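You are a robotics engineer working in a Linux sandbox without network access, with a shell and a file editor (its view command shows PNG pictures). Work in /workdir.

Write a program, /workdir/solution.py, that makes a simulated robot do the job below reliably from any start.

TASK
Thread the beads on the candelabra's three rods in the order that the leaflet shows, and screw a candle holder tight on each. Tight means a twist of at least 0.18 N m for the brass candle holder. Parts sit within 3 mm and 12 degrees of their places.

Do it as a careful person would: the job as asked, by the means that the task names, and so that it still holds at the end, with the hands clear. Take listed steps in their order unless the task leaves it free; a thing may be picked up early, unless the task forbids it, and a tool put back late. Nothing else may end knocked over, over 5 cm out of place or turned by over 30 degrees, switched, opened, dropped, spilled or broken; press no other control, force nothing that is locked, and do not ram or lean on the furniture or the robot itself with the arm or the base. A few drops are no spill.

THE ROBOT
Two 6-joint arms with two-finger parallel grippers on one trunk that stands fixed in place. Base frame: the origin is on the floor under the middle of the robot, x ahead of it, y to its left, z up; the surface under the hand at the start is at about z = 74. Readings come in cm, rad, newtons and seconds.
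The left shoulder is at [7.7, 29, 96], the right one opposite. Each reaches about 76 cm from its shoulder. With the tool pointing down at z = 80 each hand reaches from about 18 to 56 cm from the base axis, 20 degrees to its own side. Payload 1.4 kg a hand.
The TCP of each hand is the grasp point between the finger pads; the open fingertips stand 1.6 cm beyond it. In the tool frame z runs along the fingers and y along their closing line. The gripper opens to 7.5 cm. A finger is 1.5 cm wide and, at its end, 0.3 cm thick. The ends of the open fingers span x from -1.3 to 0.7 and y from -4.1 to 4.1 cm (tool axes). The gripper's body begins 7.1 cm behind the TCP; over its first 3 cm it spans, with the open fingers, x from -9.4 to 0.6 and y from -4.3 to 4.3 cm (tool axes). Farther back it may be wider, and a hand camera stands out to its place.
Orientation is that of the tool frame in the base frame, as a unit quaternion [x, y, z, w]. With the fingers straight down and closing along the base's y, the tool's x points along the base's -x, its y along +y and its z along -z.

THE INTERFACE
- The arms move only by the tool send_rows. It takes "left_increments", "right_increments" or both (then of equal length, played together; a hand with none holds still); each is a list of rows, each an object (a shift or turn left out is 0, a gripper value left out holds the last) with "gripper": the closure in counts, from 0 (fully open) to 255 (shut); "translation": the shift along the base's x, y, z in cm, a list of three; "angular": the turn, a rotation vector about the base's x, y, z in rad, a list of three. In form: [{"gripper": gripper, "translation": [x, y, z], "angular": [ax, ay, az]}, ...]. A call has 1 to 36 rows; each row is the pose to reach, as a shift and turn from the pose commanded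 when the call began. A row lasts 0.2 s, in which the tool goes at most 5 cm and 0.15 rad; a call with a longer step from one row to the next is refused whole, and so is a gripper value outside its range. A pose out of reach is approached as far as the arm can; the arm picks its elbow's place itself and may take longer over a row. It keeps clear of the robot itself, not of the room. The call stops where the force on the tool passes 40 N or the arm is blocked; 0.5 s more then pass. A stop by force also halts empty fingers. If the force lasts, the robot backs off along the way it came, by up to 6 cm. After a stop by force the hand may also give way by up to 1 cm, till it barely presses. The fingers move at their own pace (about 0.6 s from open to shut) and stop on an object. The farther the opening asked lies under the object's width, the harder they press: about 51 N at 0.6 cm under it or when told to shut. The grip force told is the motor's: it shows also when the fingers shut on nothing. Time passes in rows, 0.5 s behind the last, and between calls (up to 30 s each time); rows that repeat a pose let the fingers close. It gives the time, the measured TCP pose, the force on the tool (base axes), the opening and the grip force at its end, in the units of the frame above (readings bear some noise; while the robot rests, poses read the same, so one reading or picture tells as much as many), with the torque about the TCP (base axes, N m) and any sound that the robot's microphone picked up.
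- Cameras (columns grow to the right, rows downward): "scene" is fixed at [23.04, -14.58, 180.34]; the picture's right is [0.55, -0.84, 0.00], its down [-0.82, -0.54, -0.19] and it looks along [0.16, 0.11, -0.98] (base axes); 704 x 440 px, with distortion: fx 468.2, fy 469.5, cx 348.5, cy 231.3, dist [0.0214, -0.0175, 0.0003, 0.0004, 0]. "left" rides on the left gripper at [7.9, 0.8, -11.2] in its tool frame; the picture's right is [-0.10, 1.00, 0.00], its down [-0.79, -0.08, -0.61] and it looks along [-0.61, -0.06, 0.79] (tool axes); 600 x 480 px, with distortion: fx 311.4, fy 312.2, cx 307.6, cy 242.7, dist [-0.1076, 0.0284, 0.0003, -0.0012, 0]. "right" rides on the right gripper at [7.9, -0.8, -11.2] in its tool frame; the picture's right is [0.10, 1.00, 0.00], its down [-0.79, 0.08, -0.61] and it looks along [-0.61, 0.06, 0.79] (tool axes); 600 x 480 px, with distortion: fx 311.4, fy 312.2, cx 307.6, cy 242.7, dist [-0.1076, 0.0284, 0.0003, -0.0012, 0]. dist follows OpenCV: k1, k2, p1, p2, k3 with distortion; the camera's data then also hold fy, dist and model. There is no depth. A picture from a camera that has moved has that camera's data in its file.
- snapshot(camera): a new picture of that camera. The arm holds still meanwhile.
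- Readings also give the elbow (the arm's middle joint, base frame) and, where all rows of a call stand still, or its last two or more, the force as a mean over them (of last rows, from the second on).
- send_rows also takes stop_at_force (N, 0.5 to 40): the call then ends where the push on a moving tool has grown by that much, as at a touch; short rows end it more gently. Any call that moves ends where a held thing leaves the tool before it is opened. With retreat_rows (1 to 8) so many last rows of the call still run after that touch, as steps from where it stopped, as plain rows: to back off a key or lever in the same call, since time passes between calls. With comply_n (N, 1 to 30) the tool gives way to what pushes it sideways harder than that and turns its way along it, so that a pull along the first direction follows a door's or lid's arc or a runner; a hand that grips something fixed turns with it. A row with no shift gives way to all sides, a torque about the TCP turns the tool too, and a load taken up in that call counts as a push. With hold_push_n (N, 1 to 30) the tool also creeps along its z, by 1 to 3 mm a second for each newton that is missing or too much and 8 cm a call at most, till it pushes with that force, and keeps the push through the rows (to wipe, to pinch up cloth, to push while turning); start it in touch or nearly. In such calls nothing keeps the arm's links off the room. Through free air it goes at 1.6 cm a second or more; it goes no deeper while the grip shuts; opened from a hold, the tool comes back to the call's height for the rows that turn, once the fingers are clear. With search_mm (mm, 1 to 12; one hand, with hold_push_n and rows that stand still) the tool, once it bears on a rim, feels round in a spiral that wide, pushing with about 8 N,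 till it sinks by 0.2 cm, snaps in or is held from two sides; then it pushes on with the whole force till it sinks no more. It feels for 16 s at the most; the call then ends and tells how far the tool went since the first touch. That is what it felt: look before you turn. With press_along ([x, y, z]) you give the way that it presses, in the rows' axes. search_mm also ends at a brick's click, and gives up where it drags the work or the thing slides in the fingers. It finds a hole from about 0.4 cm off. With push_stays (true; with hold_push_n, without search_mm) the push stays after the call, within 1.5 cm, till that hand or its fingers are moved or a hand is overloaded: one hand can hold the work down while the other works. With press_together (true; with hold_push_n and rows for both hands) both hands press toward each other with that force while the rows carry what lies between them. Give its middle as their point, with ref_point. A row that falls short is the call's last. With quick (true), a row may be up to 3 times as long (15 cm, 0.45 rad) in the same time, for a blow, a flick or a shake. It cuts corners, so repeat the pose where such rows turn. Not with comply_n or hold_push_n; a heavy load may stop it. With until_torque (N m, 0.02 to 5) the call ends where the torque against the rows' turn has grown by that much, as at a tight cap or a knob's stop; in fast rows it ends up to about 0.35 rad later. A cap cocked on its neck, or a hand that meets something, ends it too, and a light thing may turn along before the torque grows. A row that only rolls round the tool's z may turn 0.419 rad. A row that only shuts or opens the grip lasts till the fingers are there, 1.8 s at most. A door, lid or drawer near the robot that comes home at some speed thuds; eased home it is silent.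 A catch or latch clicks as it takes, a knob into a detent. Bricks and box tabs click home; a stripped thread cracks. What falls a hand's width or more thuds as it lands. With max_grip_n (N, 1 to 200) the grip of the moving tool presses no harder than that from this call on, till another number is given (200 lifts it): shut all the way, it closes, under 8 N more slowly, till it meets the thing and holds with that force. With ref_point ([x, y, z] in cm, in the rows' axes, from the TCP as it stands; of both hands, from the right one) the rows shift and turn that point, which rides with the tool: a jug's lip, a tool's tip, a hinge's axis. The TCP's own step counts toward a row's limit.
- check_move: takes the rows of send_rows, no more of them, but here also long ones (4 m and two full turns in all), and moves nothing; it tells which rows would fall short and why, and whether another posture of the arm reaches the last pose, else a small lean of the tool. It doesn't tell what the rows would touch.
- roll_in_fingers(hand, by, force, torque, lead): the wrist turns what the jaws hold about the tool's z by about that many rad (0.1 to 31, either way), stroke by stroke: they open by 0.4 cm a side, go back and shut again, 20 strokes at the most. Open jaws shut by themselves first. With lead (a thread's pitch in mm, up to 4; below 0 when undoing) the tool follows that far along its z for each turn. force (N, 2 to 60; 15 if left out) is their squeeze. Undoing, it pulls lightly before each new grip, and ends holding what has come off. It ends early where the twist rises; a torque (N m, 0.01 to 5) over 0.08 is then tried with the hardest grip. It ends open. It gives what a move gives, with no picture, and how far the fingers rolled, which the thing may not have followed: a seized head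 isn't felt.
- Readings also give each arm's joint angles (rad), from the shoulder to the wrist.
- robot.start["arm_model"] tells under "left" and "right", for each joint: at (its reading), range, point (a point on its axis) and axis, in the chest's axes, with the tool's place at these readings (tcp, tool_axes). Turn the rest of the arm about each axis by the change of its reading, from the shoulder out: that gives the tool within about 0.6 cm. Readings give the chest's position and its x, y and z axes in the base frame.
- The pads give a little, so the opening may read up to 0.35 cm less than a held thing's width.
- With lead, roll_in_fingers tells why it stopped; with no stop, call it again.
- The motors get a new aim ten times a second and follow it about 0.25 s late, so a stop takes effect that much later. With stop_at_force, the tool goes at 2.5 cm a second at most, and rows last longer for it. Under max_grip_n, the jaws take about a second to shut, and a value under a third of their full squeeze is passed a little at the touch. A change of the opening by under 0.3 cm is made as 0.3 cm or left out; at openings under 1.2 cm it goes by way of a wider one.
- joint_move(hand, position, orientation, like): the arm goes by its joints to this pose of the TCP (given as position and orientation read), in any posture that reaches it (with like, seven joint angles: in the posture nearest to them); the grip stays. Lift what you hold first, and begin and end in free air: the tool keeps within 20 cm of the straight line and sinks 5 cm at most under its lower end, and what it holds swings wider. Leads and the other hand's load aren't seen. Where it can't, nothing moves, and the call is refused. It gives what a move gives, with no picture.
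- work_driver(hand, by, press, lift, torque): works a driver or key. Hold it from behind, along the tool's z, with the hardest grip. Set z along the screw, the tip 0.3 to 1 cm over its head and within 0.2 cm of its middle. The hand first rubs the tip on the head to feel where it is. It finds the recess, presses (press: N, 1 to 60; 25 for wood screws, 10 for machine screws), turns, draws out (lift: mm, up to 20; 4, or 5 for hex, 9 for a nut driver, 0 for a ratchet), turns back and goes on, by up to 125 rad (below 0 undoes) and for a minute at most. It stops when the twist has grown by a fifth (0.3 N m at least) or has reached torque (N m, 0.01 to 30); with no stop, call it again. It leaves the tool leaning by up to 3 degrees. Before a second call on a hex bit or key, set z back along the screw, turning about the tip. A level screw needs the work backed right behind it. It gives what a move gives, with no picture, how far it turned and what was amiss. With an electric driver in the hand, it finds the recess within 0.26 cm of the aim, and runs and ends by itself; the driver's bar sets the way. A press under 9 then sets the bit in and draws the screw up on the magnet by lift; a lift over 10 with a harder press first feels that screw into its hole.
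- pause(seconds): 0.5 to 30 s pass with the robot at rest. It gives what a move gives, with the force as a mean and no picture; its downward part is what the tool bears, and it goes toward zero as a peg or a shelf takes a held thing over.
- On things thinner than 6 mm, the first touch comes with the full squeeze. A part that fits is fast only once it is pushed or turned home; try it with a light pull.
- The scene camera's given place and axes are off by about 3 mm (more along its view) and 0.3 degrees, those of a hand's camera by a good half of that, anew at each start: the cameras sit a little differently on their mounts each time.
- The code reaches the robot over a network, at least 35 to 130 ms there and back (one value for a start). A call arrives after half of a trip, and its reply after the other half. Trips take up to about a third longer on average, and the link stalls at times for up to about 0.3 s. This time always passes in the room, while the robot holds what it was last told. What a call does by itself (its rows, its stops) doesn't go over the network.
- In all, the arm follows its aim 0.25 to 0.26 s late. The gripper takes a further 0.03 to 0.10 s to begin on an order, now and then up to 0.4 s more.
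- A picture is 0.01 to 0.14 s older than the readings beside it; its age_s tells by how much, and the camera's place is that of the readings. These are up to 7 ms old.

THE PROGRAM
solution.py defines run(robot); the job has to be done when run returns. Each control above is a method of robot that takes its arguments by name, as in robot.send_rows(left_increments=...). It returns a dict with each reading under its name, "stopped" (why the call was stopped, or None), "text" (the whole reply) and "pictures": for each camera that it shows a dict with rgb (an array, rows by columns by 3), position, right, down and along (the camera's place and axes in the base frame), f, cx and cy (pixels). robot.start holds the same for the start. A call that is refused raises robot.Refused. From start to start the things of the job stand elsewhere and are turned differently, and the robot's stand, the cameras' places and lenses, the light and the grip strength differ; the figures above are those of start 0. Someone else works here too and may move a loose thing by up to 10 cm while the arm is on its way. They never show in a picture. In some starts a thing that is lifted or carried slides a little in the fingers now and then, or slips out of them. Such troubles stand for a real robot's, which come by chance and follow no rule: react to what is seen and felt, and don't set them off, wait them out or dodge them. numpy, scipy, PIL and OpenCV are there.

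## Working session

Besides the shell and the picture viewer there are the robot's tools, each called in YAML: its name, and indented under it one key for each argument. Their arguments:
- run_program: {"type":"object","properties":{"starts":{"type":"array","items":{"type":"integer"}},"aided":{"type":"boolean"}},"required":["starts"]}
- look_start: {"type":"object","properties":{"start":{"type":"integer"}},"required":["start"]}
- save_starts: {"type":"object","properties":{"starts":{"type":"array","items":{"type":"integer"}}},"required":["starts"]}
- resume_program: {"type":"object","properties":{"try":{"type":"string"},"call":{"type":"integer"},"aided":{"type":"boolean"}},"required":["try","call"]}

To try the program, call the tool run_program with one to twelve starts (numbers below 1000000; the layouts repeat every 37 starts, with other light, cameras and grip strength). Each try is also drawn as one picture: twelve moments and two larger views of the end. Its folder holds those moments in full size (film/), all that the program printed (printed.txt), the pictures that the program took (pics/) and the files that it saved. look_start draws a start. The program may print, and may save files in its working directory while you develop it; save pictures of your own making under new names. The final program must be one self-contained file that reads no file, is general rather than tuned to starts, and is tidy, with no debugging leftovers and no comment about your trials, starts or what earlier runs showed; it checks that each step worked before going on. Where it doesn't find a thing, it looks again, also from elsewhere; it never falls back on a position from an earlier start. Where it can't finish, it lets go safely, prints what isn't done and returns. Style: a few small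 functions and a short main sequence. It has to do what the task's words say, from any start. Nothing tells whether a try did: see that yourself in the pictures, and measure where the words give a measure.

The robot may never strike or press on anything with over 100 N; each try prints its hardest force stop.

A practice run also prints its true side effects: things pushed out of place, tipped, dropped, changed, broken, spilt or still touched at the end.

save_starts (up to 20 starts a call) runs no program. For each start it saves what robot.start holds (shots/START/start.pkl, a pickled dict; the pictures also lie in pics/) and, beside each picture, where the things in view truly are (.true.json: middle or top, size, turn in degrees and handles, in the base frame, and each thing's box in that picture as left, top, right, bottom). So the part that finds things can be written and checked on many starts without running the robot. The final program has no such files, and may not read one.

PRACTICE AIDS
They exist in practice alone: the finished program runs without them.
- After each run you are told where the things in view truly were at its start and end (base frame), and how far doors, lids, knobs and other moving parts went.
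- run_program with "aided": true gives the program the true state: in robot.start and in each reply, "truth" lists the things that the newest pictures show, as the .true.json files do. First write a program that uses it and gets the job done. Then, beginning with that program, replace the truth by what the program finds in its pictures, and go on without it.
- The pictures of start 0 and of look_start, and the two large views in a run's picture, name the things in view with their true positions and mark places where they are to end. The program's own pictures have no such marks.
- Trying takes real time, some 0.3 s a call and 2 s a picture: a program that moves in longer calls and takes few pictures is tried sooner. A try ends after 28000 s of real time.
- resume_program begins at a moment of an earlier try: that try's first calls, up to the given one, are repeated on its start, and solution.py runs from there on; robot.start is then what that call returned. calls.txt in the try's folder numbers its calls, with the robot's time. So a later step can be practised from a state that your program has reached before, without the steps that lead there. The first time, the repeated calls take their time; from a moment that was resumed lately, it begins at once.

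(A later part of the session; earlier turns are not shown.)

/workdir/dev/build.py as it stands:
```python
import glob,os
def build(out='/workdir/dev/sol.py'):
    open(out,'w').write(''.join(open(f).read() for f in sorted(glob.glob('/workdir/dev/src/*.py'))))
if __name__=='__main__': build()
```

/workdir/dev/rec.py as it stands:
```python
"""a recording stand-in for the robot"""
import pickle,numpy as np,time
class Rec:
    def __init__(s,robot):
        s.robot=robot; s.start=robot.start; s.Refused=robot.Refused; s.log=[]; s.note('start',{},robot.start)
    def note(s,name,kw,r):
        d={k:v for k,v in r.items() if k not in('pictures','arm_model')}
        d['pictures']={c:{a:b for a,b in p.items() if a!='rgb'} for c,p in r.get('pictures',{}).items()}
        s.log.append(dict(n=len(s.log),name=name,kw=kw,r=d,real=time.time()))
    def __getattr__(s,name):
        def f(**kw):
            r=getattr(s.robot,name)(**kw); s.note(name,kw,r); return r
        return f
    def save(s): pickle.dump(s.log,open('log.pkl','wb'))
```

```bash
cd /workdir; cat dev/src/e_arm.py dev/src/f_world.py
```

```text
# ---------------------------------------------------------------- driving an arm

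class Arm:
    """One arm, driven by its true joint angles.

    Its errors are six joint offsets, the TCP's shift in a plain posture, the shoulder's tilt and the
    camera's shift on its mount.
    """

    def __init__(self, robot, hand):
        self.robot, self.hand, self.wood, self.held = robot, hand, None, None
        self.nominal = Linkage([6.0, 30.0 * SIDE[hand], 96.0])
        self.parked = self.nominal.joints(np.array([24, 30.0 * SIDE[hand], 99]), tool(0, 0.2))
        self.set_errors(USUAL_ERRORS[0])
        self.read(robot.start)
        self.aim = self.reading

    def set_errors(self, errors):
        self.errors = errors
        self.linkage = Linkage(self.nominal.shoulder, [errors[9], errors[10], 0])
        drift = self.linkage.pose(self.corrected(PLAIN_POSTURE))[0] - self.nominal.pose(PLAIN_POSTURE)[0]
        self.linkage.shoulder += errors[6:9] - drift

    @property
    def q(self):
        return self.corrected(self.reading)

    @property
    def pose(self):
        return self.linkage.pose(self.q)

    def corrected(self, reading):
        return reading + self.errors[:6] + sag(reading + self.errors[:6])

    @property
    def mount(self):
        place, turn = CAMERA_MOUNT[self.hand]
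        return place + self.errors[11:], rotation(turn)

    def camera(self, q):
        (p, R), (place, axes) = self.linkage.pose(q), self.mount
        return p + apply(R, place), R @ axes

    def tip_lines(self):
        place, axes = self.mount
        return unit(FINGERTIPS - place) @ axes

    def read(self, reply):
        R = Rotation.from_quat(reply[self.hand + "_orientation"]).as_matrix()
        self.reading = self.nominal.joints(np.array(reply[self.hand + "_position"]), R)
        self.opening, self.squeeze = reply[self.hand + "_gripper_width"], reply[self.hand + "_grasp_force"]
        self.reply = reply

    def view(self):
        return View(self, self.robot.snapshot(camera=self.hand)["pictures"][self.hand])

    def send(self, postures, opening=None, **options):
        """Command true postures, one to a row. Tells whether a torque stop ended the move."""
        aims = np.asarray(postures) - self.errors[:6] - sag(postures)
        for begin in range(0, len(aims), 36):
            batch = aims[begin:begin + 36]
            (p0, R0), (p, R) = self.nominal.pose(self.aim), self.nominal.pose(batch)
            rows = [{"translation": shift.tolist(), "angular": turn.tolist()}
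                    for shift, turn in zip(p - p0, Rotation.from_matrix(R @ R0.T).as_rotvec())]
            if opening is not None:
                rows[0]["gripper"] = int(round(255 * (1 - np.clip(opening / 7.5, 0, 1))))
            try:
                self.read(self.robot.send_rows(**{self.hand + "_increments": rows}, **options))
            except self.robot.Refused as refusal:
                raise Trouble(f"a move of the {self.hand} arm was refused: {refusal}") from None
            stopped = self.reply["stopped"] or next((key for key in self.reply if "out of reach" in key), None)
            self.aim = self.reading if stopped else batch[-1]
            if stopped and "until_torque" in options and "torque" in stopped:
                return True
            if stopped:
                raise Trouble(f"the {self.hand} arm stopped: {stopped}")
        return False

    def go(self, stops, step=3.5, **options):
        stops = [self.corrected(self.aim)] + list(stops)
        self.send(np.vstack([postures_between(a, b, step) for a, b in zip(stops, stops[1:])]), **options)

    def joints(self, p, R):
        q = self.linkage.joints(p, R)
        if joint_room(q).min() < -0.08:
            raise Trouble(f"a pose is out of the {self.hand} arm's reach")
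        return q

    def slide(self, p, R, step=1.5):
        """Go straight to a pose; the command keeps the lead that friction and load now ask of it."""
        start = self.pose[0]
        way = self.joints(np.linspace(start, p, int(norm(p - start) / 2) + 2)[1:], R)
        self.go(way + self.corrected(self.aim) - self.q, step)

    def settle(self, p, R, within=0.12, tries=4):
        for _ in range(tries):
            if norm(self.pose[0] - p) > within:
                self.slide(p, R)

    def feel_down(self, p, R, depth):
        """Sink in short steps to a depth under p, or until the tool presses lightly. Tells how deep it got."""
        for _ in range(int((self.pose[0][2] - p[2] + depth + 1.8) / 0.3)):
            if p[2] - self.pose[0][2] < depth:
                self.slide(np.r_[p[:2], self.pose[0][2] - 0.3], R)
        return p[2] - self.pose[0][2]

    def swing(self, pivot, p, R, angles, push=0.0, **options):
        """Turn a pose about the upright through a pivot, one angle to a row, pushing down with a force."""
        turns = about(2, angles)
        q = self.joints(pivot + apply(turns, p - pivot), turns @ R)
        levers = (self.linkage.pose(q[:, None] + 1e-4 * np.eye(6))[0] - self.linkage.pose(q[:, None])[0])[..., 2] / 1e-4
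        return self.send(q - push * levers / JOINT_STIFFNESS, **options)

    def grip(self, opening):
        self.send([self.corrected(self.aim)] * (1 if opening else 2), opening)

    def balls(self, opening=None):
        """The hand as balls, with the part that it holds."""
        balls = hand_balls(self.hand, opening or self.opening)
        return np.vstack([balls, [*self.held.p, self.held.kind.bulk]]) if self.held else balls


# ---------------------------------------------------------------- the workplace and how it is surveyed

LOOKOUTS = [(28, 100, 5, 0.1, 0.4), (34, 100, 32, 0, -0.1), (36, 102, 28, -0.45, 0.05),
            (26, 99, 5, -0.45, -0.85), (32, 99, 8, -0.9, -0.5), (38, 100, 35, -0.85, -0.65)]  # reach, z, lean, yaw, heading
TRUNK = box([4.15, 0, 82.5], [12.65, 43.7, 3.6])


class Workplace:
    """The arms, and all that they have seen."""

    def __init__(self, robot):
        self.arms = [Arm(robot, hand) for hand in SIDE]
        self.board, self.stand, self.parts = None, Stand(), []
        self.random = np.random.default_rng(0)
        self.failures, self.attempt, self.suspect, self.inspected, self.lost = [], None, None, [], False

    def things(self, arm, but=None):
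        """What an arm keeps clear of, apart from the table, the board and one part or rod."""
        other = self.arms[1 - self.arms.index(arm)]
        centres, radii = other.linkage.balls(other.parked, hand_balls(other.hand, 7.5)[::4])
        balls = [*np.c_[centres[0], radii + 5], *[(*arm.linkage.shoulder[:2], z, 5) for z in (88, 93, 98)]]
        balls += [(*part.p, part.kind.bulk) for part in self.parts if part is not but]
        if not self.board:
            return Obstacles(arm.linkage, [TRUNK], balls)
        rods = [rod for rod in range(3) if rod != but]
        return Obstacles(arm.linkage, [TRUNK] + self.board.furniture + self.stand.boxes(rods), balls + self.stand.balls(rods))

    def ground(self, arm, balls=()):
        return Obstacles(arm.linkage, self.board.ground if self.board else [], balls)

    def obstacles(self, arm):
        things = self.things(arm)
        things.boxes += self.ground(arm).boxes
        return things

    def travel(self, arm, q, opening=None):
        """Take an arm to a posture by a free way, with the other arm parked."""
        for other in self.arms:
            if other is not arm:
                self.park(other)
        self.move(arm, q, opening)

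    def move(self, arm, q, opening=None):
        balls = arm.balls(max(arm.opening, opening or 0))
        arm.go(route(arm.q, q, self.obstacles(arm), balls, 2.5), opening=opening)

    def park(self, arm):
        if norm(arm.q - arm.parked) > 0.1:
            self.move(arm, arm.parked)

    def pictures(self, arm, postures):
        """A picture from each posture, taken in a handy order."""
        views, postures = [], list(postures)
        while postures:
            self.travel(arm, postures.pop(norm(postures - arm.q).argmin()), None if arm.held else 7.5)
            views.append(arm.view())
        return views

    def overview(self, arm):
        reach, z, lean, yaw, heading = np.transpose(LOOKOUTS) * [[1], [1], [DEG], [SIDE[arm.hand]], [SIDE[arm.hand]]]
        p = arm.nominal.shoulder * [1, 1, 0] + np.c_[reach * np.cos(yaw), reach * np.sin(yaw), z]
        return self.pictures(arm, arm.linkage.joints(p, tool(heading, lean)))

    def viewpoints(self, arm, targets, count=1500):
        """Free postures from which the camera has a clear view of one of the targets."""
        targets = np.array(targets)[self.random.integers(len(targets), size=count)]
        R = tool(bearing(targets - arm.linkage.shoulder) + self.random.uniform(-1.2, 1.2, count),
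                 self.random.uniform(-25, 45, count) * DEG)
        place, axes = arm.mount
        sight = apply(R, axes @ unit([0, -0.42, 1])) * self.random.uniform(17, 28, (count, 1))
        q = arm.linkage.joints(targets - sight - apply(R, place), R)
        obstacles = self.obstacles(arm)
        hidden = obstacles.distance(targets - sight * np.linspace(0.17, 0.6, 9)[:, None, None]).min(0) < 0.5
        return q[(obstacles.gap(q, arm.balls(7.5)) > 3) & (joint_room(q) > 0.1) & ~hidden]

    def close_views(self, arm, postures, count):
        """Pictures from some of the postures, as unlike each other as can be."""
        chosen = list(postures[:1])
        while 0 < len(chosen) < min(count, len(postures)):
            chosen.append(postures[cdist(postures, chosen).min(1).argmax()])
        return self.pictures(arm, chosen)

    def loose_parts(self, seen):
        parts = []
        for group, place in seen.groups(0.02, 2):
            kind, level = seen.kind_of(group), self.board.level(place)
            lies_free = abs(place[2] - level - kind.top) < 1.1 and self.board.outside(place) < 22 and self.stand.outside(place) > 0
            often = len(group) > 3 or 3 * len(group) > sum(view.shows(place) for view in seen.views)
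            if lies_free and often and all(norm(place - part.p) > kind.radius + part.kind.radius for part in parts):
                part, agreement = examine(seen, group, place, level)
                parts += [part] * int(agreement > 0.4)
        return parts

    def survey(self):
        """Find everything. The first survey also calibrates the arms."""
        views = [view for arm in sorted(self.arms, key=lambda arm: -norm(arm.q - arm.parked)) for view in self.overview(arm)]
        first = not self.board
        if first:
            for arm in self.arms:
                arm.wood = wood_tint([view for view in views if view.arm is arm])
            calibrate(self.arms, Sightings(views), (0.15, 0.1, 0.06, 0.03, 0.02))
        board = self.board or Board(views)
        self.stand.find(views, board)
        self.board = board
        self.note(self.loose_parts(Sightings(views)))
        targets = [part.p for part in self.parts] + [self.stand.p + self.stand.R @ [x, y, 0] for x in (-6, 6) for y in (-13, 13)]
        targets += list(board.middle + (self.random.uniform(-1, 1, (0 if first else 40, 3)) * [24, 50, 0] + MAT * UP) @ board.axes.T)
        for arm in sorted(self.arms, key=lambda arm: -norm(arm.q - arm.parked)):
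            views += self.close_views(arm, self.viewpoints(arm, targets), 10 if first else 6)
        seen = Sightings(views)
        if first:
            calibrate(self.arms, seen, (0.03, 0.02, 0.012), board)
        self.stand.find(views, board)
        self.note(self.loose_parts(seen))
        self.lost = False

    def missing(self, kind):
        known = [part.kind for part in self.parts + [arm.held for arm in self.arms if arm.held]]
        known += [placed for stack in self.stand.stacks for placed, _ in stack]
        return [needed for needed, _ in STEPS].count(kind) - known.count(kind)

    def note(self, found):
        """Note the parts just seen, and keep earlier ones unless these take their place or make up their number."""
        earlier, self.parts = self.parts, list(found)
        for old in earlier:
            if self.missing(old.kind) > 0 and all(norm(new.p - old.p) > 1.8 for new in found):
                self.parts.append(old)

    def inspect(self, part):
        """Look from several sides at where a part should be, and note what lies there."""
        arm, postures = max(((arm, self.viewpoints(arm, [part.p])) for arm in self.arms), key=lambda found: len(found[1]))
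        found = self.loose_parts(Sightings(self.close_views(arm, postures, 4)))
        kept = [old for old in self.parts if old is not part]
        found = [new for new in found if norm(new.p - part.p) < 4 or all(norm(new.p - old.p) > 1.8 for old in kept)]
        self.inspected += [new for new in found if norm(new.p - part.p) < 4]
        self.parts = found + [old for old in kept if all(norm(new.p - old.p) > 1.8 for new in found)]
        self.suspect = None
```

```bash
cd /workdir; cat dev/src/g_plan.py
```

```text
# ---------------------------------------------------------------- choosing how to take and place a part

HEADINGS = np.arange(-180, 180, 7.5) * DEG
LEANS = np.arange(-32.5, 53, 5) * DEG
GRID = tool(*np.meshgrid(HEADINGS, LEANS))
CUP, STEM = 1.0, -1.5  # where along its axis a candle holder is gripped
PAST_FINGERS = slice(64, None)
PAD = np.array([(x, 0, z) for x in (-0.35, -0.05, 0.2, 0.4) for z in (0.4, 0.65, 0.9, 1.1, 1.25, 1.4)])
PAD_COSTS = 4 * (PAD[:, 0] + 0.05) ** 2 + (PAD[:, 2] - 0.4) ** 3  # of holding a part at these places between the fingers


def strain(q, gap):
    """What a posture costs: more the nearer it is to obstacles and to the joints' ends."""
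    room = joint_room(q)
    cost = 0.08 / np.maximum(room, 0.01) + 1 / np.clip(gap, 0.01, 4) + 0.1 * (q[..., 4:] ** 2).sum(-1)
    cost += 0.15 / np.maximum(q[..., 2], 0.2) ** 2
    return np.where((room > 0.02) & (gap > 0.25), cost, np.inf)


def cheapest(costs):
    return np.unravel_index(np.argmin(costs), np.shape(costs))


def way_out(R):
    return unit(UP - R[..., 2])


def upward(kind, axis):
    """A part's axis in the tool's axes; of a bead, the end that points back toward the wrist."""
    return axis if kind is HOLDER else axis * np.where(axis[..., 2:] > 0, -1, 1)


def lean_for(axis):
    """The tool's lean at which an axis in the tool's axes stands upright."""
    return np.arctan2(-axis[..., 0], -axis[..., 2])


def tilt_cost(kind, leans):
    """What it costs to set a part down at each of the LEANS, if it stands upright at these leans."""
    tilt = kind.tilt(about(1, np.asarray(leans)[..., None] - LEANS)[..., 2])
    return np.where(tilt < 8 * DEG, 4 * tilt, 4 + 4 * tilt)


def stroke_costs(costs):
    """From the costs of the HEADINGS, those of turning through 2 to 6 of them to either side."""
    return np.array([maximum_filter1d(costs, 2 * half + 1, mode="wrap") + 8 / half for half in range(2, 7)])


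class Planner(Workplace):
    def bad_luck(self, p, R):
        """A cost for tool poses like those at which something has failed."""
        return sum((norm(p - at) < 5) * (0.7 + 3 * (norm(norm(R - axes)) < 0.45)) for at, axes in self.failures)

    def grips(self, arm, part, R, handle, but=None):
        """The TCP's places for gripping a part with tool axes R, and their costs."""
        balls = hand_balls(arm.hand, part.kind.width + 1.6)
        dish = [(*(part.p + part.R @ (1.6 * spoke - 0.75 * UP)), 0.4) for spoke in COMPASS if handle]
        ground, things = self.ground(arm, dish), self.things(arm, part if but is None else but)
        places = part.p + handle * part.axis - apply(R[..., None, :, :], PAD)
        room = joint_room(arm.linkage.joints(places, R[..., None, :, :]))
        ends = np.vstack([fingers[fingers[:, 2] > 0.8] for fingers in (balls, hand_balls(arm.hand, part.kind.width))])
        gaps = np.zeros(room.shape)
        corners = (places[..., None, :] + (ends[:, :3] @ inverse(R))[..., None, :, :])[room > 0.02]
        gaps[room > 0.02] = (ground.distance(corners) - ends[:, 3]).min(-1)
        holds = np.where(gaps > 0, PAD_COSTS + np.interp(gaps, [0, 0.22, 0.6], [2.2, 0.4, 0]) + 0.02 / abs(room), np.inf)
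        p = np.take_along_axis(places, holds.argmin(-1)[..., None, None], -2)[..., 0, :]
        q = arm.linkage.joints(p + np.multiply.outer([0, 2, 5], way_out(R)), R)
        gap = np.minimum(things.gap(q, balls), ground.gap(q, balls[balls[:, 2] < 0]))
        return p, strain(q, gap).max(0) + holds.min(-1) + self.bad_luck(p, R)

    def rod_costs(self, arm, kind, rod, R, middle):
        """The TCP's places for holding a part's foot on a rod's tip, and what threading it so costs."""
        balls, things = hand_balls(arm.hand, kind.width + 1.2), self.things(arm, rod)
        p = self.stand.tip(rod) - kind.bottom * UP - apply(R, middle)
        depth = 0.4 if kind is HOLDER else min(self.stand.TIPS[rod, 2] - self.stand.filled(rod), 5.0)
        q = arm.linkage.joints(np.add.outer([1.0, -min(depth, 1.8), -depth], p[..., 2])[..., None] * UP + p * [1, 1, 0], R)
        above, entered, lowered = strain(q, things.gap(q, balls))
        cost = np.maximum(above, entered) + 0.3 * np.minimum(lowered, 5) + 1.5 * (np.arcsin(-R[..., 2, 0]) - 20 * DEG) ** 2
        return p, cost + self.bad_luck(p, R)

    def onward_costs(self, kind, rod):
        """For each arm, what it costs to thread a part that was taken upright at each of the LEANS."""
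        middle = [0, 0, 0.7] - (kind is HOLDER) * CUP * GRID[..., 2, :]
        costs = {arm: self.rod_costs(arm, kind, rod, GRID, middle)[1] for arm in self.arms}
        return {arm: (stroke_costs(cost).min(0) if kind is HOLDER else cost).min(1) for arm, cost in costs.items()}

    def free_spots(self, count=12):
        spots = self.board.middle + MAT * UP + self.random.uniform(-1, 1, (300, 3)) * [11, 31, 0] @ self.board.axes.T
        room = np.minimum(self.things(self.arms[0]).distance(spots + UP), self.stand.outside(spots))
        return spots[np.argsort(room < 4.5, kind="stable")[:count]]

    def relay_costs(self, kind, onward):
        """Free spots, and for each arm what it costs to set a part down on them and take it on from there."""
        spots, costs = self.free_spots(), {arm: [] for arm in self.arms}
        for spot in spots:
            part = Part(kind, spot - kind.bottom * UP, UP)
            grips = {arm: self.grips(arm, part, GRID, CUP * (kind is HOLDER))[1] for arm in self.arms}
            after = min((grips[arm] + onward[arm][:, None]).min() for arm in self.arms)
            for arm in self.arms:
                costs[arm].append(grips[arm] + min(after, 30))
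        return spots, {arm: np.array(cost) for arm, cost in costs.items()}

    def choices(self, parts, onward, relays=None):
        """The cheapest grip for each part, arm and handle: (cost, arm, part, tool axes, handle).

        Parts beside the candelabra are favoured, since its growing stacks will get in their way.
        """
        for part, arm in itertools.product(parts, self.arms):
            for handle in (CUP, STEM)[:2 - part.upright] if part.kind is HOLDER else (0,):
                costs = self.grips(arm, part, GRID, handle)[1]
                if relays:
                    axis = part.axis @ GRID
                    across = abs(axis[..., 1])
                    setting = relays[1][arm].min((0, 2)) + tilt_cost(part.kind, lean_for(axis))
                    costs = costs + setting.min(-1) + 12 * np.minimum(across, 0.8) + 2
                else:
                    costs = costs + onward[arm][:, None]
                yield costs.min() - 3 * (self.stand.outside(part.p) < 4), arm, part, GRID[cheapest(costs)], handle

    def choose(self, kind, rod):
        """The best grip on a part of a kind for a rod, and the relays if it must be set down on the way."""
        parts, onward, relays = [part for part in self.parts if part.kind is kind], self.onward_costs(kind, rod), None
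        best = min(self.choices([part for part in parts if part.upright], onward), key=itemgetter(0), default=[np.inf])
        if best[0] > 12:
            relays = self.relay_costs(kind, onward)
            other = min(self.choices(parts, onward, relays), key=itemgetter(0), default=[np.inf])
            best, relays = (other, relays) if other[0] < best[0] else (best, None)
        if best[0] == np.inf:
            raise Trouble(f"found no {kind.name} that can be taken")
        return best, relays
```

```bash
cd /workdir; cat dev/src/h_job.py dev/src/z_main.py; cat dev/wrap.py
```

```text
# ---------------------------------------------------------------- taking, threading and screwing

NUDGES = [0, 0.28, -0.28, 0.55, -0.55]  # along the line of sight, where the camera judges a place worst
PITCH = 0.1


def level_axes(held):
    """For each of the HEADINGS, the tool's axes with which a held part stands upright."""
    axis = upward(held.kind, held.axis)
    R = tool(0, lean_for(axis))
    return about(2, HEADINGS) @ axes_along(R @ axis).T @ R


def best_stroke(costs):
    """Cost, index of the first heading and angle of the best clockwise stroke, from the costs of the HEADINGS."""
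    costs = stroke_costs(costs)
    size, *others, middle = cheapest(costs)
    return costs.min(), (*others, (middle + size + 2) % len(HEADINGS)), 2 * (size + 2) * (HEADINGS[1] - HEADINGS[0])


def arc(begin, end, step):
    return np.linspace(begin, end, int(abs(end - begin) / step) + 2)[1:]


class Job(Planner):
    def reach_for(self, arm, part, R, handle, but=None):
        """Bring the open fingers round a part, steering by pictures. Gives the TCP's place."""
        p = self.grips(arm, part, R, handle, but)[0]
        self.attempt, offset = (p, R), p - part.p
        self.travel(arm, arm.joints(p + 5 * way_out(R), R), part.kind.width + 1.6)
        part.cov = np.zeros((6, 6))
        for distance in (1.8, 0):
            part.doubt(np.array([0.25, 0.25, 0.02]), 0.01 if part.upright else 0.06)
            if not part.fit(arm.view(), 0.4):
                raise Trouble(f"a {part.kind.name} is not where it was seen")
            arm.slide(part.p + offset + distance * way_out(R), R)
        arm.settle(part.p + offset, R)
        return part.p + offset

    def pick(self, arm, part, R, handle):
        self.suspect = part
        self.reach_for(arm, part, R, handle)
        p, axes = arm.pose
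        arm.grip(0)
        if arm.opening < 0.8 or (part.upright or handle == CUP) and abs(arm.opening + 0.15 - part.kind.width) > 0.3:
            raise Trouble(f"the fingers missed a {part.kind.name}")
        self.parts.remove(part)
        arm.held, self.suspect = part.moved(-p @ axes, axes.T), None
        arm.slide(p + 5 * way_out(R), R)
        self.check_hold(arm, arm.view())

    def check_hold(self, arm, view):
        """See how the held part sits now, as it may slide in the fingers."""
        if arm.opening < 0.8:
            raise Trouble(f"a {arm.held.kind.name} has slipped out of the fingers")
        arm.held.doubt(0.15, 0.01)
        arm.held.centre_in_fingers()
        arm.held.fit(view.in_hand(), 0.45, 16)

    def put_down(self, arm, relays):
        """Set the held part down on a free spot, as nearly upright as the arm can."""
        held, (spots, costs) = arm.held, relays
        lean = lean_for(held.axis)
        spot, row, column = cheapest(costs[arm] + tilt_cost(held.kind, lean)[:, None])
        R = GRID[row, column]
        if held.kind.tilt(R @ held.axis) < 12 * DEG:
            R = level_axes(held)[column]
        balls = arm.balls(arm.opening + 1.2)[:-1]
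        height = max(held.kind.reach(-R[2] @ held.axis) - R[2] @ held.p, (balls[:, 3] - balls[:, :3] @ R[2]).max())
        p = spots[spot] - R @ held.p * [1, 1, 0] + height * UP
        self.attempt = p, R
        self.travel(arm, arm.joints(p + 4 * way_out(R), R))
        self.check_hold(arm, arm.view())
        arm.slide(p + 0.6 * UP, R)
        arm.feel_down(p, R, -0.1)
        self.suspect = arm.held.moved(*arm.pose)
        self.parts.append(self.suspect)
        self.release(arm)
        arm.slide(p + 5 * way_out(R), R)
        self.inspect(self.suspect)

    def release(self, arm):
        arm.held = None
        arm.grip(arm.opening + 1.3)

    def look_at_stand(self, arm):
        """Refit the candelabra, and the part that is held, to a new picture."""
        view, hiding = arm.view(), []
        if arm.held:
            self.check_hold(arm, view)
            hiding = arm.held.moved(*arm.pose).outlines(view)
        self.stand.doubt(0.12, 0.003)
        if not self.stand.fit(view, 0.55, 14, hiding):
            self.lost = True
            raise Trouble("the candelabra is not where it was seen")
        return view

    def look_from_near(self, arm, target, q, skip=0):
        postures = self.viewpoints(arm, [target])
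        if len(postures):
            self.travel(arm, postures[np.argsort(norm(postures - q))[min(skip, len(postures) - 1)]])
        return self.look_at_stand(arm)

    def on_tip(self, arm, rod, R):
        return self.stand.tip(rod) - arm.held.kind.bottom * UP - R @ arm.held.p

    def enter(self, arm, rod, R, enough, depth):
        """Set the held part over a rod's tip and let it sink on, trying nearby places if it does not."""
        self.attempt = self.on_tip(arm, rod, R), R
        self.stand.rest()
        self.look_from_near(arm, self.stand.tip(rod) - 5.5 * UP, arm.linkage.joints(*self.attempt))
        self.travel(arm, arm.joints(self.on_tip(arm, rod, R) + 1.5 * UP, R))
        for nudge in NUDGES:
            for _ in range(2):
                self.look_at_stand(arm)
                p = self.on_tip(arm, rod, R) - nudge * unit(R[:, 0] * [1, 1, 0])
                arm.settle(p + 0.5 * UP, R)
            if arm.feel_down(p, R, depth) > enough:
                self.look_at_stand(arm)
                if norm((arm.pose[0] - self.on_tip(arm, rod, arm.pose[1]))[:2]) < 0.5:
                    return
            arm.go([arm.joints(np.r_[arm.pose[0][:2], p[2] + 1], R)], 1)
        raise Trouble(f"a {arm.held.kind.name} would not go on its rod")

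    def thread(self, arm, rod, R):
        """Thread the held bead, take it down the rod as far as the hand can follow, and let it go."""
        self.enter(arm, rod, R, 0.7, 1.0)
        top, p = self.on_tip(arm, rod, R)[2], arm.pose[0]
        way = p - np.arange(0, p[2] - top + self.stand.TIPS[rod, 2] - self.stand.filled(rod) - 0.25, 0.1)[:, None] * UP
        q, balls = arm.linkage.joints(way, R), hand_balls(arm.hand, arm.opening + 1.3)
        free = (self.things(arm, rod).gap(q, balls) > 0.7) & (self.things(arm).gap(q, balls[PAST_FINGERS]) > 0.7)
        arm.slide(np.vstack([p, way[np.cumprod(free) > 0]])[-1], R, 0.5)
        self.release(arm)
        arm.slide(np.r_[p[:2], top + 1], R, 1.0)
        self.back_off(arm)

    def start_holder(self, arm, rod, R, stroke):
        """Set the held candle holder on a rod's thread and give it a first turn."""
        self.enter(arm, rod, R, 0.18, 0.45)
        p, R = arm.pose
        arm.swing(p + R @ arm.held.p, p, R, arc(0, -stroke, 0.08), 3)
        arm.go([arm.q])
        self.release(arm)
        arm.slide(arm.pose[0] + 4 * way_out(arm.pose[1]), arm.pose[1])

    def is_on(self, arm, kind, rod):
        """Look whether a part has come to lie on top of a rod's stack, and if so note it."""
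        self.stand.add(rod, kind)
        for skip in (0, 40, 120):
            view = self.look_from_near(arm, self.stand.topmost(rod).p, arm.q, skip)
            if self.stand.topmost(rod).fit(view, 0.5, 5, self.stand.others(view, rod)):
                return True
        self.stand.keep(rod, -1)
        return False

    def advance(self, kind, rod):
        """Take a part, unless one is held, and put it on the rod or on a spot on the way."""
        arm, relays = next((arm for arm in self.arms if arm.held), None), None
        if not arm:
            (_, arm, part, R, handle), relays = self.choose(kind, rod)
            if not part.upright and part not in self.inspected:
                return self.inspect(part)
            self.pick(arm, part, R, handle)
        R = level_axes(arm.held)
        costs = self.rod_costs(arm, kind, rod, R, arm.held.p)[1]
        cost, heading, stroke = best_stroke(costs) if kind is HOLDER else (costs.min(), costs.argmin(), 0)
        if relays or cost > 12:
            return self.put_down(arm, relays or self.relay_costs(kind, self.onward_costs(kind, rod)))
        if kind is HOLDER:
            self.start_holder(arm, rod, R[heading], stroke)
        else:
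            self.thread(arm, rod, R[heading])
        if not self.is_on(arm, kind, rod):
            raise Trouble(f"the {kind.name} is not seen on its rod")

    def tighten(self, rod):
        """Screw a candle holder down stroke by stroke, and tighten it while the hand presses the candelabra down."""
        holder = self.stand.topmost(rod)
        liking = 3 * (LEANS[:, None] - 25 * DEG) ** 2
        (cost, start, stroke), arm = min(((best_stroke(self.grips(arm, holder, GRID, CUP, rod)[1] + liking), arm)
                                          for arm in self.arms), key=lambda found: found[0][0])
        if cost == np.inf:
            raise Trouble("no arm can turn the candle holder")
        R = GRID[start]
        p, snug = self.reach_for(arm, holder, R, CUP, rod), False
        for _ in range(int(45 / stroke)):
            arm.grip(0)
            if abs(arm.opening + 0.15 - HOLDER.width) > 0.3:
                raise Trouble("the fingers missed the candle holder")
            if snug:
                arm.swing(holder.p, p, R, [0, 0], 6)
                tight = arm.swing(holder.p, p, R, arc(0, -0.5, 0.03), 6, until_torque=0.25)
            else:
                tight = arm.swing(holder.p, p, R, arc(0, -stroke, 0.08), until_torque=0.12)
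            turned = wrap(bearing(arm.pose[1][:, 1]) - bearing(R[:, 1]))
            if snug and not tight:
                arm.swing(holder.p, p, R, [turned])
            arm.grip(3.8)
            if snug and tight:
                return arm.slide(arm.pose[0] + 4 * way_out(arm.pose[1]), arm.pose[1])
            p, snug = p + turned / (2 * np.pi) * PITCH * UP, tight
            arm.swing(holder.p, p, R, arc(turned, 0, 0.14))
            arm.settle(p, R, 0.15, 2)
        raise Trouble("a candle holder does not get tight")

    def back_off(self, arm):
        """Go straight up until the hand is clear of the things, or as high as the arm reaches."""
        if arm.opening < 0.8 or arm.squeeze > 5 and not arm.held:
            self.release(arm)
        p, R = arm.pose
        q = arm.linkage.joints(p + np.arange(0, 15, 0.5)[:, None] * UP, R)
        gaps = np.minimum(self.obstacles(arm).gap(q, arm.balls()), 2.0)
        if gaps.argmax():
            arm.go(q[1:gaps.argmax() + 1])

    def recover(self, kind, rod):
        """After a trouble: get clear, and find out anew where things are."""
        self.failures, self.attempt = self.failures + [self.attempt] * bool(self.attempt), None
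        for arm in self.arms:
            self.back_off(arm)
        if self.lost:
            self.survey()
        if self.suspect:
            self.inspect(self.suspect)
        nearer = min(self.arms, key=lambda arm: norm(arm.linkage.shoulder - self.stand.tip(rod)))
        if self.missing(kind) > 0 and not self.is_on(nearer, kind, rod):
            self.survey()

    def put_on(self, kind, rod):
        """Put a part on a rod, and screw it tight if it is a candle holder, recovering from troubles on the way."""
        stack, trouble, self.failures = self.stand.stacks[rod], None, []
        before = len(stack)
        for _ in range(16):
            try:
                if trouble:
                    self.stand.keep(rod, before)
                    self.recover(kind, rod)
                    trouble = None
                if len(stack) == before:
                    self.advance(kind, rod)
                if len(stack) > before:
                    return kind is HOLDER and self.tighten(rod)
            except Trouble as error:
                trouble = error
        raise trouble or Trouble(f"could not bring a {kind.name} to its rod")

    def take_stock(self):
        """Survey the table, and again if something has not been found."""
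        for tries_left in (2, 1, 0):
            try:
                self.survey()
                if tries_left < 2 or not any(self.missing(kind) > 0 for kind in KINDS):
                    return
            except Trouble:
                if not tries_left:
                    raise

    def clear_away(self):
        """Set down what is still held, and take both hands away from the work."""
        for arm in self.arms:
            with contextlib.suppress(Trouble):
                self.back_off(arm)
                if arm.held:
                    self.put_down(arm, self.relay_costs(arm.held.kind, self.onward_costs(arm.held.kind, MIDDLE)))
        for arm in 2 * self.arms:
            with contextlib.suppress(Trouble):
                self.back_off(arm)
                self.park(arm)


def run(robot):
    job, to_do = Job(robot), list(STEPS)
    try:
        job.take_stock()
        while to_do:
            job.put_on(*to_do[0])
            to_do.pop(0)
    except Trouble as trouble:
        print(f"Stopped because {trouble}. Not done:")
        for kind, rod in to_do:
            print(f"  {kind.name} on the {('left', 'middle', 'right')[rod]} rod")
    finally:
        job.clear_away()
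"""development wrapper: logs what sol.py does"""
import sys,time,pickle,traceback,os,shutil,importlib.util
sys.path.insert(0,'/workdir/dev')
from rec import Rec
import numpy as np
np.set_printoptions(precision=2,suppress=True,linewidth=200)
def instrument(sol,rec):
    S=dict(depth=0,fits=[],job=None,t0=time.time())
    out=open('trace.txt','w')
    def say(*a):
        print('%4d %s'%(len(rec.log),' '*S['depth']),*a,flush=True,file=out)
        if a[0] in('!! TROUBLE','HEARD') and str(a[1])!=S.get('last'): print(len(rec.log),str(a[1])[:100]); S['last']=str(a[1])
    def short(x):
        if isinstance(x,sol.Arm): return x.hand[0]
        if isinstance(x,sol.Part): return '%s@%s/%d'%(x.kind.name[:4],x.p,x.kind.tilt(x.axis)/sol.DEG)
        if isinstance(x,sol.Kind): return x.name[:4]
        if isinstance(x,np.ndarray) and x.shape==(3,3): return 'h%d/l%d'%(np.arctan2(-x[0,1],x[1,1])/sol.DEG,np.arcsin(-x[2,0])/sol.DEG)
        if isinstance(x,float): return '%.2f'%x
        if isinstance(x,(int,np.integer,bool,np.ndarray)) or x is None: return str(x)
        return '.'
    def trace(cls,name,after=None,quiet=False):
        f=getattr(cls,name,None)
        if f is None: return
        def g(self,*a,**k):
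            if isinstance(self,sol.Job): S['job']=self
            if not quiet: say(name,*map(short,a))
            S['depth']+=1
            try: r=f(self,*a,**k)
            except sol.Trouble as t:
                if not getattr(t,'said',0): say('!! TROUBLE',t); t.said=1
                raise
            finally: S['depth']-=1
            if after: after(self,r,*a,**k)
            return r
        setattr(cls,name,g)
    def stock(j,*a):
        say('stock',[sum(p.kind is k for p in j.parts) for k in sol.KINDS],'stand',j.stand.p,'%.1f'%(sol.bearing(j.stand.R[:,0])/sol.DEG),*[short(p) for p in j.parts if not p.upright])
    def state(j,r,*a):
        if r: rec.save(); pickle.dump(S['fits'],open('fits.pkl','wb')); pickle.dump(snapshot(j),open('state_%04d.pkl'%len(rec.log),'wb')); say('done t=%.0f real=%.0f stand'%(max(a.reply['time_s'] for a in j.arms),time.time()-S['t0']),j.stand.p,'%.1f'%(sol.bearing(j.stand.R[:,0])/sol.DEG))
    def snapshot(j):
        return dict(E=[a.errors for a in j.arms],W=[a.wood for a in j.arms],aim=[a.aim for a in j.arms],board=j.board.__dict__,stand=(j.stand.p,j.stand.R,[[sol.KINDS.index(k) for k,_ in s] for s in j.stand.stacks]),parts=[(sol.KINDS.index(p.kind),p.p,p.axis) for p in j.parts])
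    for n in ('pick','put_down','thread','start_holder','recover','back_off','wiggle','let_go'): trace(sol.Job,n,quiet=n=='back_off')
    trace(sol.Job,'advance',lambda j,r,k,rod:state(j,k is sol.HOLDER)); trace(sol.Job,'tighten'); trace(sol.Job,'put_on',lambda j,r,*a:state(j,True),True)
    trace(sol.Job,'survey',lambda j,r,*a:(stock(j),state(j,True))); trace(sol.Job,'inspect',stock)
    trace(sol.Job,'is_on',lambda j,r,*a:say('is_on',r),True)
    trace(sol.Arm,'feel_down',lambda a,r,p,R,d:say('feel_down %.2f of %.2f, off'%(r,d),(a.pose[0]-p)[:2],'F',a.reply[a.hand+'_ft_force']),True)
    trace(sol.Arm,'grip',lambda a,r,o:o or say('grip %.2f'%a.opening),True)
    trace(sol.Arm,'swing',lambda a,r,*x,**k:k and say('swing',k['until_torque'],r,(a.reply['stopped'] or '')[:18],'turned %.2f'%sol.wrap(sol.bearing(a.pose[1][:,1])-sol.bearing(x[2][:,1])),'real %.0f'%(time.time()-S['t0']),a.reply[a.hand+'_wrist_torque'],a.reply[a.hand+'_ft_force']),True)
    send=sol.Arm.send
    def send2(self,*a,**k):
        try: return send(self,*a,**k)
        finally:
            if self.reply.get('heard'): say('HEARD',self.reply['heard'])
    sol.Arm.send=send2
    view=sol.Arm.view
    def view2(self):
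        v=view(self); v.n=len(rec.log)-1; v.truth=rec.log[-1]['r'].get('truth'); return v
    sol.Arm.view=view2
    fit=sol.Body.fit
    draw=sol.Body.draw_to_edges
    def draw2(self,*a): r=draw(self,*a); S['raw'].append(r); return r
    sol.Body.draw_to_edges=draw2; S['raw']=[]
    def fit2(self,v,least,search=12,hiding=()):
        p0,R0=self.p.copy(),self.R.copy(); S['raw']=[]; r=fit(self,v,least,search,hiding)
        if 1:
            name=self.kind.name[:4] if isinstance(self,sol.Part) else 'stand'; hand=v.opening==20
            say('fit',name+('*' if hand else ''),'%.2f'%r,np.array(S['raw']) if len(S['raw'])>1 else '',self.p,'moved',self.p-p0,'turn %.1f'%(sol.norm(self.R[:,2]-R0[:,2])/sol.DEG))
            f=self.rim(v,3,hiding)
            if f:
                o,c=sol.nearest_edges(*f[2:]); S['fits'].append(dict(n=v.n,name=name,hand=hand,r=r,p=self.p.copy(),R=self.R.copy(),u=np.float32(v.project(f[0])),good=c*(abs(o)<1)>.5,pose=v.arm.pose,arm=v.arm.hand))
        return r
    sol.Body.fit=fit2
    return S
def load():
    shutil.copy('/workdir/dev/sol.py','sol_used.txt')
    spec=importlib.util.spec_from_file_location('sol','/workdir/dev/sol.py'); sol=importlib.util.module_from_spec(spec); spec.loader.exec_module(sol); return sol
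def restore(sol,job,f):
    d=pickle.load(open(f,'rb'))
    for a,e,w,aim in zip(job.arms,d['E'],d['W'],d['aim']): a.set_errors(e); a.wood=w; a.aim=aim
    job.board=sol.Board.__new__(sol.Board); job.board.__dict__=d['board']
    job.stand.p,job.stand.R,st=d['stand']
    for rod,s in enumerate(st):
        for k in s: job.stand.add(rod,sol.KINDS[k])
    job.parts=[sol.Part(sol.KINDS[k],p,a) for k,p,a in d['parts']]
def go(robot,main=None):
    sol=load(); rec=Rec(robot); S=instrument(sol,rec)
    try: main(sol,rec) if main else sol.run(rec)
    except Exception: print(traceback.format_exc()[-700:])
    finally: print('stacks',[len(x) for x in S['job'].stand.stacks],'real %.0f'%(time.time()-S['t0']),'cpu %.0f'%time.process_time()); rec.save(); pickle.dump(S['fits'],open('fits.pkl','wb'))
```

```bash
cd /workdir/dev; python3 build.py; wc sol.py; cat rec.py; cat tr.sh; df -h /workdir | tail -1; ls ../runs
```

```text
 1468  8987 72432 sol.py
"""a recording stand-in for the robot"""
import pickle,numpy as np,time
class Rec:
    def __init__(s,robot):
        s.robot=robot; s.start=robot.start; s.Refused=robot.Refused; s.log=[]; s.note('start',{},robot.start)
    def note(s,name,kw,r):
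        d={k:v for k,v in r.items() if k not in('pictures','arm_model')}
        d['pictures']={c:{a:b for a,b in p.items() if a!='rgb'} for c,p in r.get('pictures',{}).items()}
        s.log.append(dict(n=len(s.log),name=name,kw=kw,r=d,real=time.time()))
    def __getattr__(s,name):
        def f(**kw):
            r=getattr(s.robot,name)(**kw); s.note(name,kw,r); return r
        return f
    def save(s): pickle.dump(s.log,open('log.pkl','wb'))
#!/bin/bash
awk -v a=$2 -v b=$3 '$1>=a && $1<=b' /workdir/runs/$1/trace.txt | cut -c1-${4:-170}
/dev/vda        252G  1.7G   80G   3% /
002_start1
004_start0
005_start0
005_start5
006_start5
007_start5
008_start5
009_start5
010_start5
011_start5
012_start5
013_start5
014_start0
014_start11
014_start12
015_start0
015_start1
015_start2
016_start14
016_start15
016_start18
016_start19
016_start22
016_start25
016_start3
016_start36
016_start7
016_start8
017_start18
017_start36
018_start0
019_start0
019_start1
019_start5
019_start8
```

run_program:
  starts: [0,1,7,14]
  aided: true

```text
start 0: the program ran to its end; ended at 1434 s after 1004 calls; force stops 0; side effects: none; picture: runs/020_start0/film.png
truly, at the start (base frame, cm): candelabra base middle [47.6, -1.6, 83.5], turned -80.0 degrees; gold spacer bead middle [47.3, 20.6, 75.6], turned 93.0 degrees; large teal bead middle [46.8, -21.4, 76.6], turned -117.0 degrees; pink faceted bead middle [55.6, -32.9, 76.0], turned -118.0 degrees; large cream pearl middle [46.6, 35.3, 75.1], turned -170.0 degrees; purple barrel bead middle [54.7, -18.6, 76.4], turned -24.0 degrees; gold spacer bead middle [31.0, 18.8, 75.6], turned 26.0 degrees; purple barrel bead middle [54.9, -22.8, 76.4], turned 43.0 degrees; large cream pearl middle [37.7, 30.8, 76.2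], turned -159.0 degrees; large teal bead middle [41.4, -32.1, 76.6], turned 43.0 degrees; large cream pearl middle [44.8, 15.2, 76.2], turned -174.0 degrees; pink faceted bead middle [28.6, -24.3, 74.9], turned -23.0 degrees; gold spacer bead middle [64.5, -24.2, 74.5], turned 23.0 degrees; gold spacer bead middle [40.2, -23.8, 75.6], turned -162.0 degrees; large teal bead middle [38.8, 5.2, 76.6], turned -68.0 degrees; pink faceted bead middle [31.6, 27.5, 76.0], turned -73.0 degrees
truly, at the end (base frame, cm): candelabra base middle [47.3, -1.7, 83.5], turned -81.0 degrees; gold spacer bead middle [46.1, 6.0, 77.8], turned 84.0 degrees; large teal bead middle [48.6, -9.3, 79.9], turned -109.0 degrees; pink faceted bead middle [46.0, 6.0, 82.3], turned -90.0 degrees; large cream pearl middle [47.3, -1.6, 87.1], turned -135.0 degrees; purple barrel bead middle [48.6, -9.3, 86.6], turned -10.0 degrees; gold spacer bead middle [47.3, -1.6, 90.5], turned -15.0 degrees; purple barrel bead middle [46.0, 6.0, 86.6], turned -2.0 degrees; large cream pearl middle [47.3, -1.7, 82.0], turned -154.0 degrees; large teal bead middle [47.3, -1.7, 84.6], turned 79.0 degrees; large cream pearl middle [46.0, 6.0, 84.2], turned -174.0 degrees; pink faceted bead middle [48.6, -9.3, 82.3], turned 58.0 degrees; gold spacer bead middle [48.6, -9.3, 77.8], turned 44.0 degrees; gold spacer bead middle [47.3, -1.7, 77.8], turned -140.0 degrees; large teal bead middle [46.0, 6.0, 79.9], turned -106.0 degrees; pink faceted bead middle [47.4, -1.6, 89.1], turned 175.0 degrees
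stacks [6, 8, 6] real 4475 cpu 52

start 1: the program ran to its end; ended at 1441 s after 987 calls; force stops 0; side effects: none; picture: runs/020_start1/film.png
truly, at the start (base frame, cm): candelabra base middle [40.6, 19.3, 83.5], turned -75.0 degrees; gold spacer bead middle [42.3, 42.4, 75.6], turned 50.0 degrees; large teal bead middle [50.2, 3.0, 76.6], turned 116.0 degrees; pink faceted bead middle [46.6, -2.0, 76.0], turned -163.0 degrees; large cream pearl middle [28.2, 44.5, 76.1], turned -140.0 degrees; purple barrel bead middle [28.9, -5.2, 76.4], turned -90.0 degrees; gold spacer bead middle [22.2, 18.9, 75.6], turned 43.0 degrees; purple barrel bead middle [32.4, -11.0, 76.4], turned -51.0 degrees; large cream pearl middle [28.4, 55.5, 75.2], turned 140.0 degrees; large teal bead middle [33.8, -4.8, 76.6], turned -159.0 degrees; large cream pearl middle [28.7, 39.9, 76.1], turned -108.0 degrees; pink faceted bead middle [50.6, -7.9, 76.0], turned 173.0 degrees; gold spacer bead middle [35.7, -14.6, 75.6], turned 3.0 degrees; gold spacer bead middle [39.2, -11.8, 75.6], turned -5.0 degrees; large teal bead middle [29.5, 34.5, 76.6], turned -50.0 degrees; pink faceted bead middle [34.0, 47.4, 76.0], turned -79.0 degrees
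truly, at the end (base frame, cm): candelabra base middle [40.5, 19.5, 83.5], turned -76.0 degrees; gold spacer bead middle [38.5, 27.0, 77.8], turned 34.0 degrees; large teal bead middle [42.5, 12.0, 79.9], turned 151.0 degrees; pink faceted bead middle [42.4, 12.0, 82.3], turned -133.0 degrees; large cream pearl middle [38.5, 27.1, 84.2], turned 151.0 degrees; purple barrel bead middle [40.4, 19.5, 79.7], turned -54.0 degrees; gold spacer bead middle [40.5, 19.5, 90.5], turned -20.0 degrees; purple barrel bead middle [38.5, 27.0, 86.6], turned -1.0 degrees; large cream pearl middle [40.5, 19.5, 87.1], turned -2.0 degrees; large teal bead middle [38.5, 27.1, 79.9], turned -134.0 degrees; large cream pearl middle [40.5, 19.5, 82.0], turned -80.0 degrees; pink faceted bead middle [40.5, 19.5, 89.1], turned -168.0 degrees; gold spacer bead middle [42.4, 12.0, 77.8], turned 48.0 degrees; gold spacer bead middle [40.5, 19.5, 77.8], turned 32.0 degrees; large teal bead middle [40.5, 19.5, 84.6], turned -25.0 degrees; pink faceted bead middle [38.5, 27.1, 82.3], turned -110.0 degrees
855 the left arm stopped: left hand out of reach, approached as far as the arm can
stacks [6, 8, 6] real 4343 cpu 70

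start 7: the program ran to its end; ended at 943 s after 747 calls; force stops 0; side effects: none; picture: runs/020_start7/film.png
truly, at the start (base frame, cm): candelabra base middle [37.1, 5.1, 83.5], turned -79.0 degrees; gold spacer bead middle [38.2, 21.1, 75.6], turned 173.0 degrees; large teal bead middle [22.6, -17.6, 76.6], turned -125.0 degrees; pink faceted bead middle [51.5, -20.4, 76.0], turned 54.0 degrees; large cream pearl middle [26.1, 42.9, 75.1], turned 136.0 degrees; purple barrel bead middle [46.5, -25.6, 76.4], turned 129.0 degrees; purple barrel bead middle [45.2, -10.7, 76.4], turned -79.0 degrees; large cream pearl middle [21.3, 40.1, 75.1], turned -161.0 degrees; large teal bead middle [40.1, -18.9, 76.6], turned -28.0 degrees; large cream pearl middle [27.7, 26.9, 76.2], turned -163.0 degrees; pink faceted bead middle [28.2, -15.2, 76.0], turned 104.0 degrees; gold spacer bead middle [27.7, -21.9, 75.6], turned -142.0 degrees; gold spacer bead middle [29.0, -26.7, 75.6], turned 72.0 degrees; large teal bead middle [22.8, 9.3, 76.6], turned 55.0 degrees; pink faceted bead middle [36.9, 39.4, 76.0], turned 80.0 degrees; large cream pearl middle [31.5, -19.6, 76.2], turned -175.0 degrees
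truly, at the end (base frame, cm): candelabra base middle [37.1, 5.1, 83.5], turned -79.0 degrees; gold spacer bead middle [35.7, 12.7, 77.8], turned -148.0 degrees; large teal bead middle [38.6, -2.6, 79.9], turned -29.0 degrees; pink faceted bead middle [38.6, -2.5, 82.3], turned 77.0 degrees; large cream pearl middle [35.6, 12.7, 84.2], turned 53.0 degrees; purple barrel bead middle [38.6, -2.6, 86.6], turned 159.0 degrees; purple barrel bead middle [37.1, 5.1, 79.7], turned -53.0 degrees; large cream pearl middle [37.1, 5.1, 87.1], turned -5.0 degrees; large teal bead middle [35.7, 12.7, 79.9], turned 35.0 degrees; large cream pearl middle [38.6, -2.6, 84.2], turned 78.0 degrees; pink faceted bead middle [37.1, 5.1, 89.0], turned 134.0 degrees; gold spacer bead middle [38.6, -2.5, 77.8], turned -156.0 degrees; gold spacer bead middle [37.2, 5.1, 77.8], turned 177.0 degrees; large teal bead middle [37.2, 5.1, 84.6], turned 26.0 degrees; pink faceted bead middle [35.7, 12.7, 82.3], turned 54.0 degrees; large cream pearl middle [37.1, 5.1, 82.0], turned -137.0 degrees
578 a gold spacer is not where it was seen
701 the right arm stopped: right hand out of reach, approached as far as the arm can
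713 a gold spacer is not where it was seen
Stopped because a gold spacer is not where it was seen. Not done:
  gold spacer on the middle rod
  candle holder on the left rod
  candle holder on the right rod
  candle holder on the middle rod
stacks [5, 6, 5] real 1356 cpu 129

start 14: the program ran to its end; ended at 2023 s after 1530 calls; force stops 0; side effects: none; picture: runs/020_start14/film.png
truly, at the start (base frame, cm): candelabra base middle [50.1, 18.5, 83.5], turned -77.0 degrees; gold spacer bead middle [57.1, 28.4, 75.6], turned -29.0 degrees; large teal bead middle [41.1, -2.8, 76.6], turned 90.0 degrees; pink faceted bead middle [45.7, -11.3, 76.0], turned -33.0 degrees; large cream pearl middle [49.5, 55.5, 75.1], turned -90.0 degrees; purple barrel bead middle [30.4, -3.0, 75.3], turned -179.0 degrees; gold spacer bead middle [29.1, 29.7, 75.6], turned 153.0 degrees; purple barrel bead middle [57.3, -1.7, 76.4], turned -177.0 degrees; large cream pearl middle [31.4, 42.6, 76.2], turned 52.0 degrees; large teal bead middle [62.3, -1.0, 76.6], turned -98.0 degrees; large cream pearl middle [54.8, 48.2, 75.1], turned 69.0 degrees; pink faceted bead middle [50.1, 1.3, 76.0], turned 116.0 degrees; gold spacer bead middle [53.3, -9.0, 75.6], turned -37.0 degrees; gold spacer bead middle [67.6, -7.9, 74.5], turned 110.0 degrees; large teal bead middle [36.4, 31.1, 76.6], turned 64.0 degrees; pink faceted bead middle [27.0, 50.2, 75.3], turned -127.0 degrees
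truly, at the end (base frame, cm): candelabra base middle [50.1, 18.6, 83.5], turned -77.0 degrees; gold spacer bead middle [48.4, 26.2, 77.8], turned -22.0 degrees; large teal bead middle [48.4, 26.1, 79.9], turned 133.0 degrees; pink faceted bead middle [51.9, 10.9, 82.3], turned 10.0 degrees; large cream pearl middle [61.8, 25.3, 75.2], turned 28.0 degrees; purple barrel bead middle [50.1, 18.6, 79.7], turned -114.0 degrees; gold spacer bead middle [51.8, 10.9, 77.8], turned 38.0 degrees; purple barrel bead middle [51.9, 10.9, 86.6], turned -156.0 degrees; large cream pearl middle [50.1, 18.6, 82.0], turned -2.0 degrees; large teal bead middle [50.1, 18.5, 84.6], turned -84.0 degrees; large cream pearl middle [51.8, 10.9, 84.2], turned -31.0 degrees; pink faceted bead middle [48.4, 26.2, 82.3], turned 144.0 degrees; gold spacer bead middle [50.1, 18.6, 77.8], turned -6.0 degrees; gold spacer bead middle [67.6, -7.9, 74.5], turned 110.0 degrees; large teal bead middle [51.8, 10.9, 79.9], turned 93.0 degrees; pink faceted bead middle [27.0, 50.2, 75.3], turned -127.0 degrees
381 a pearl is not where it was seen
393 the candelabra is not where it was seen
445 a pearl is not where it was seen
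519 the fingers missed a pearl
531 a pearl is not where it was seen
541 the candelabra is not where it was seen
593 a pearl is not where it was seen
611 the fingers missed a pearl
657 a teal bead is not where it was seen
769 a pearl is not where it was seen
900 a pearl would not go on its rod
915 thud
915 the left arm stopped: stopped in row 1 (left hand): the held thing left the tool; the commanded pose
973 found no pearl that can be taken
1144 the candelabra is not where it was seen
1250 found no pearl that can be taken
Stopped because found no pearl that can be taken. Not done:
  pearl on the middle rod
  pink bead on the middle rod
  gold spacer on the middle rod
  candle holder on the left rod
  candle holder on the right rod
  candle holder on the middle rod
stacks [5, 4, 5] real 2390 cpu 131
```

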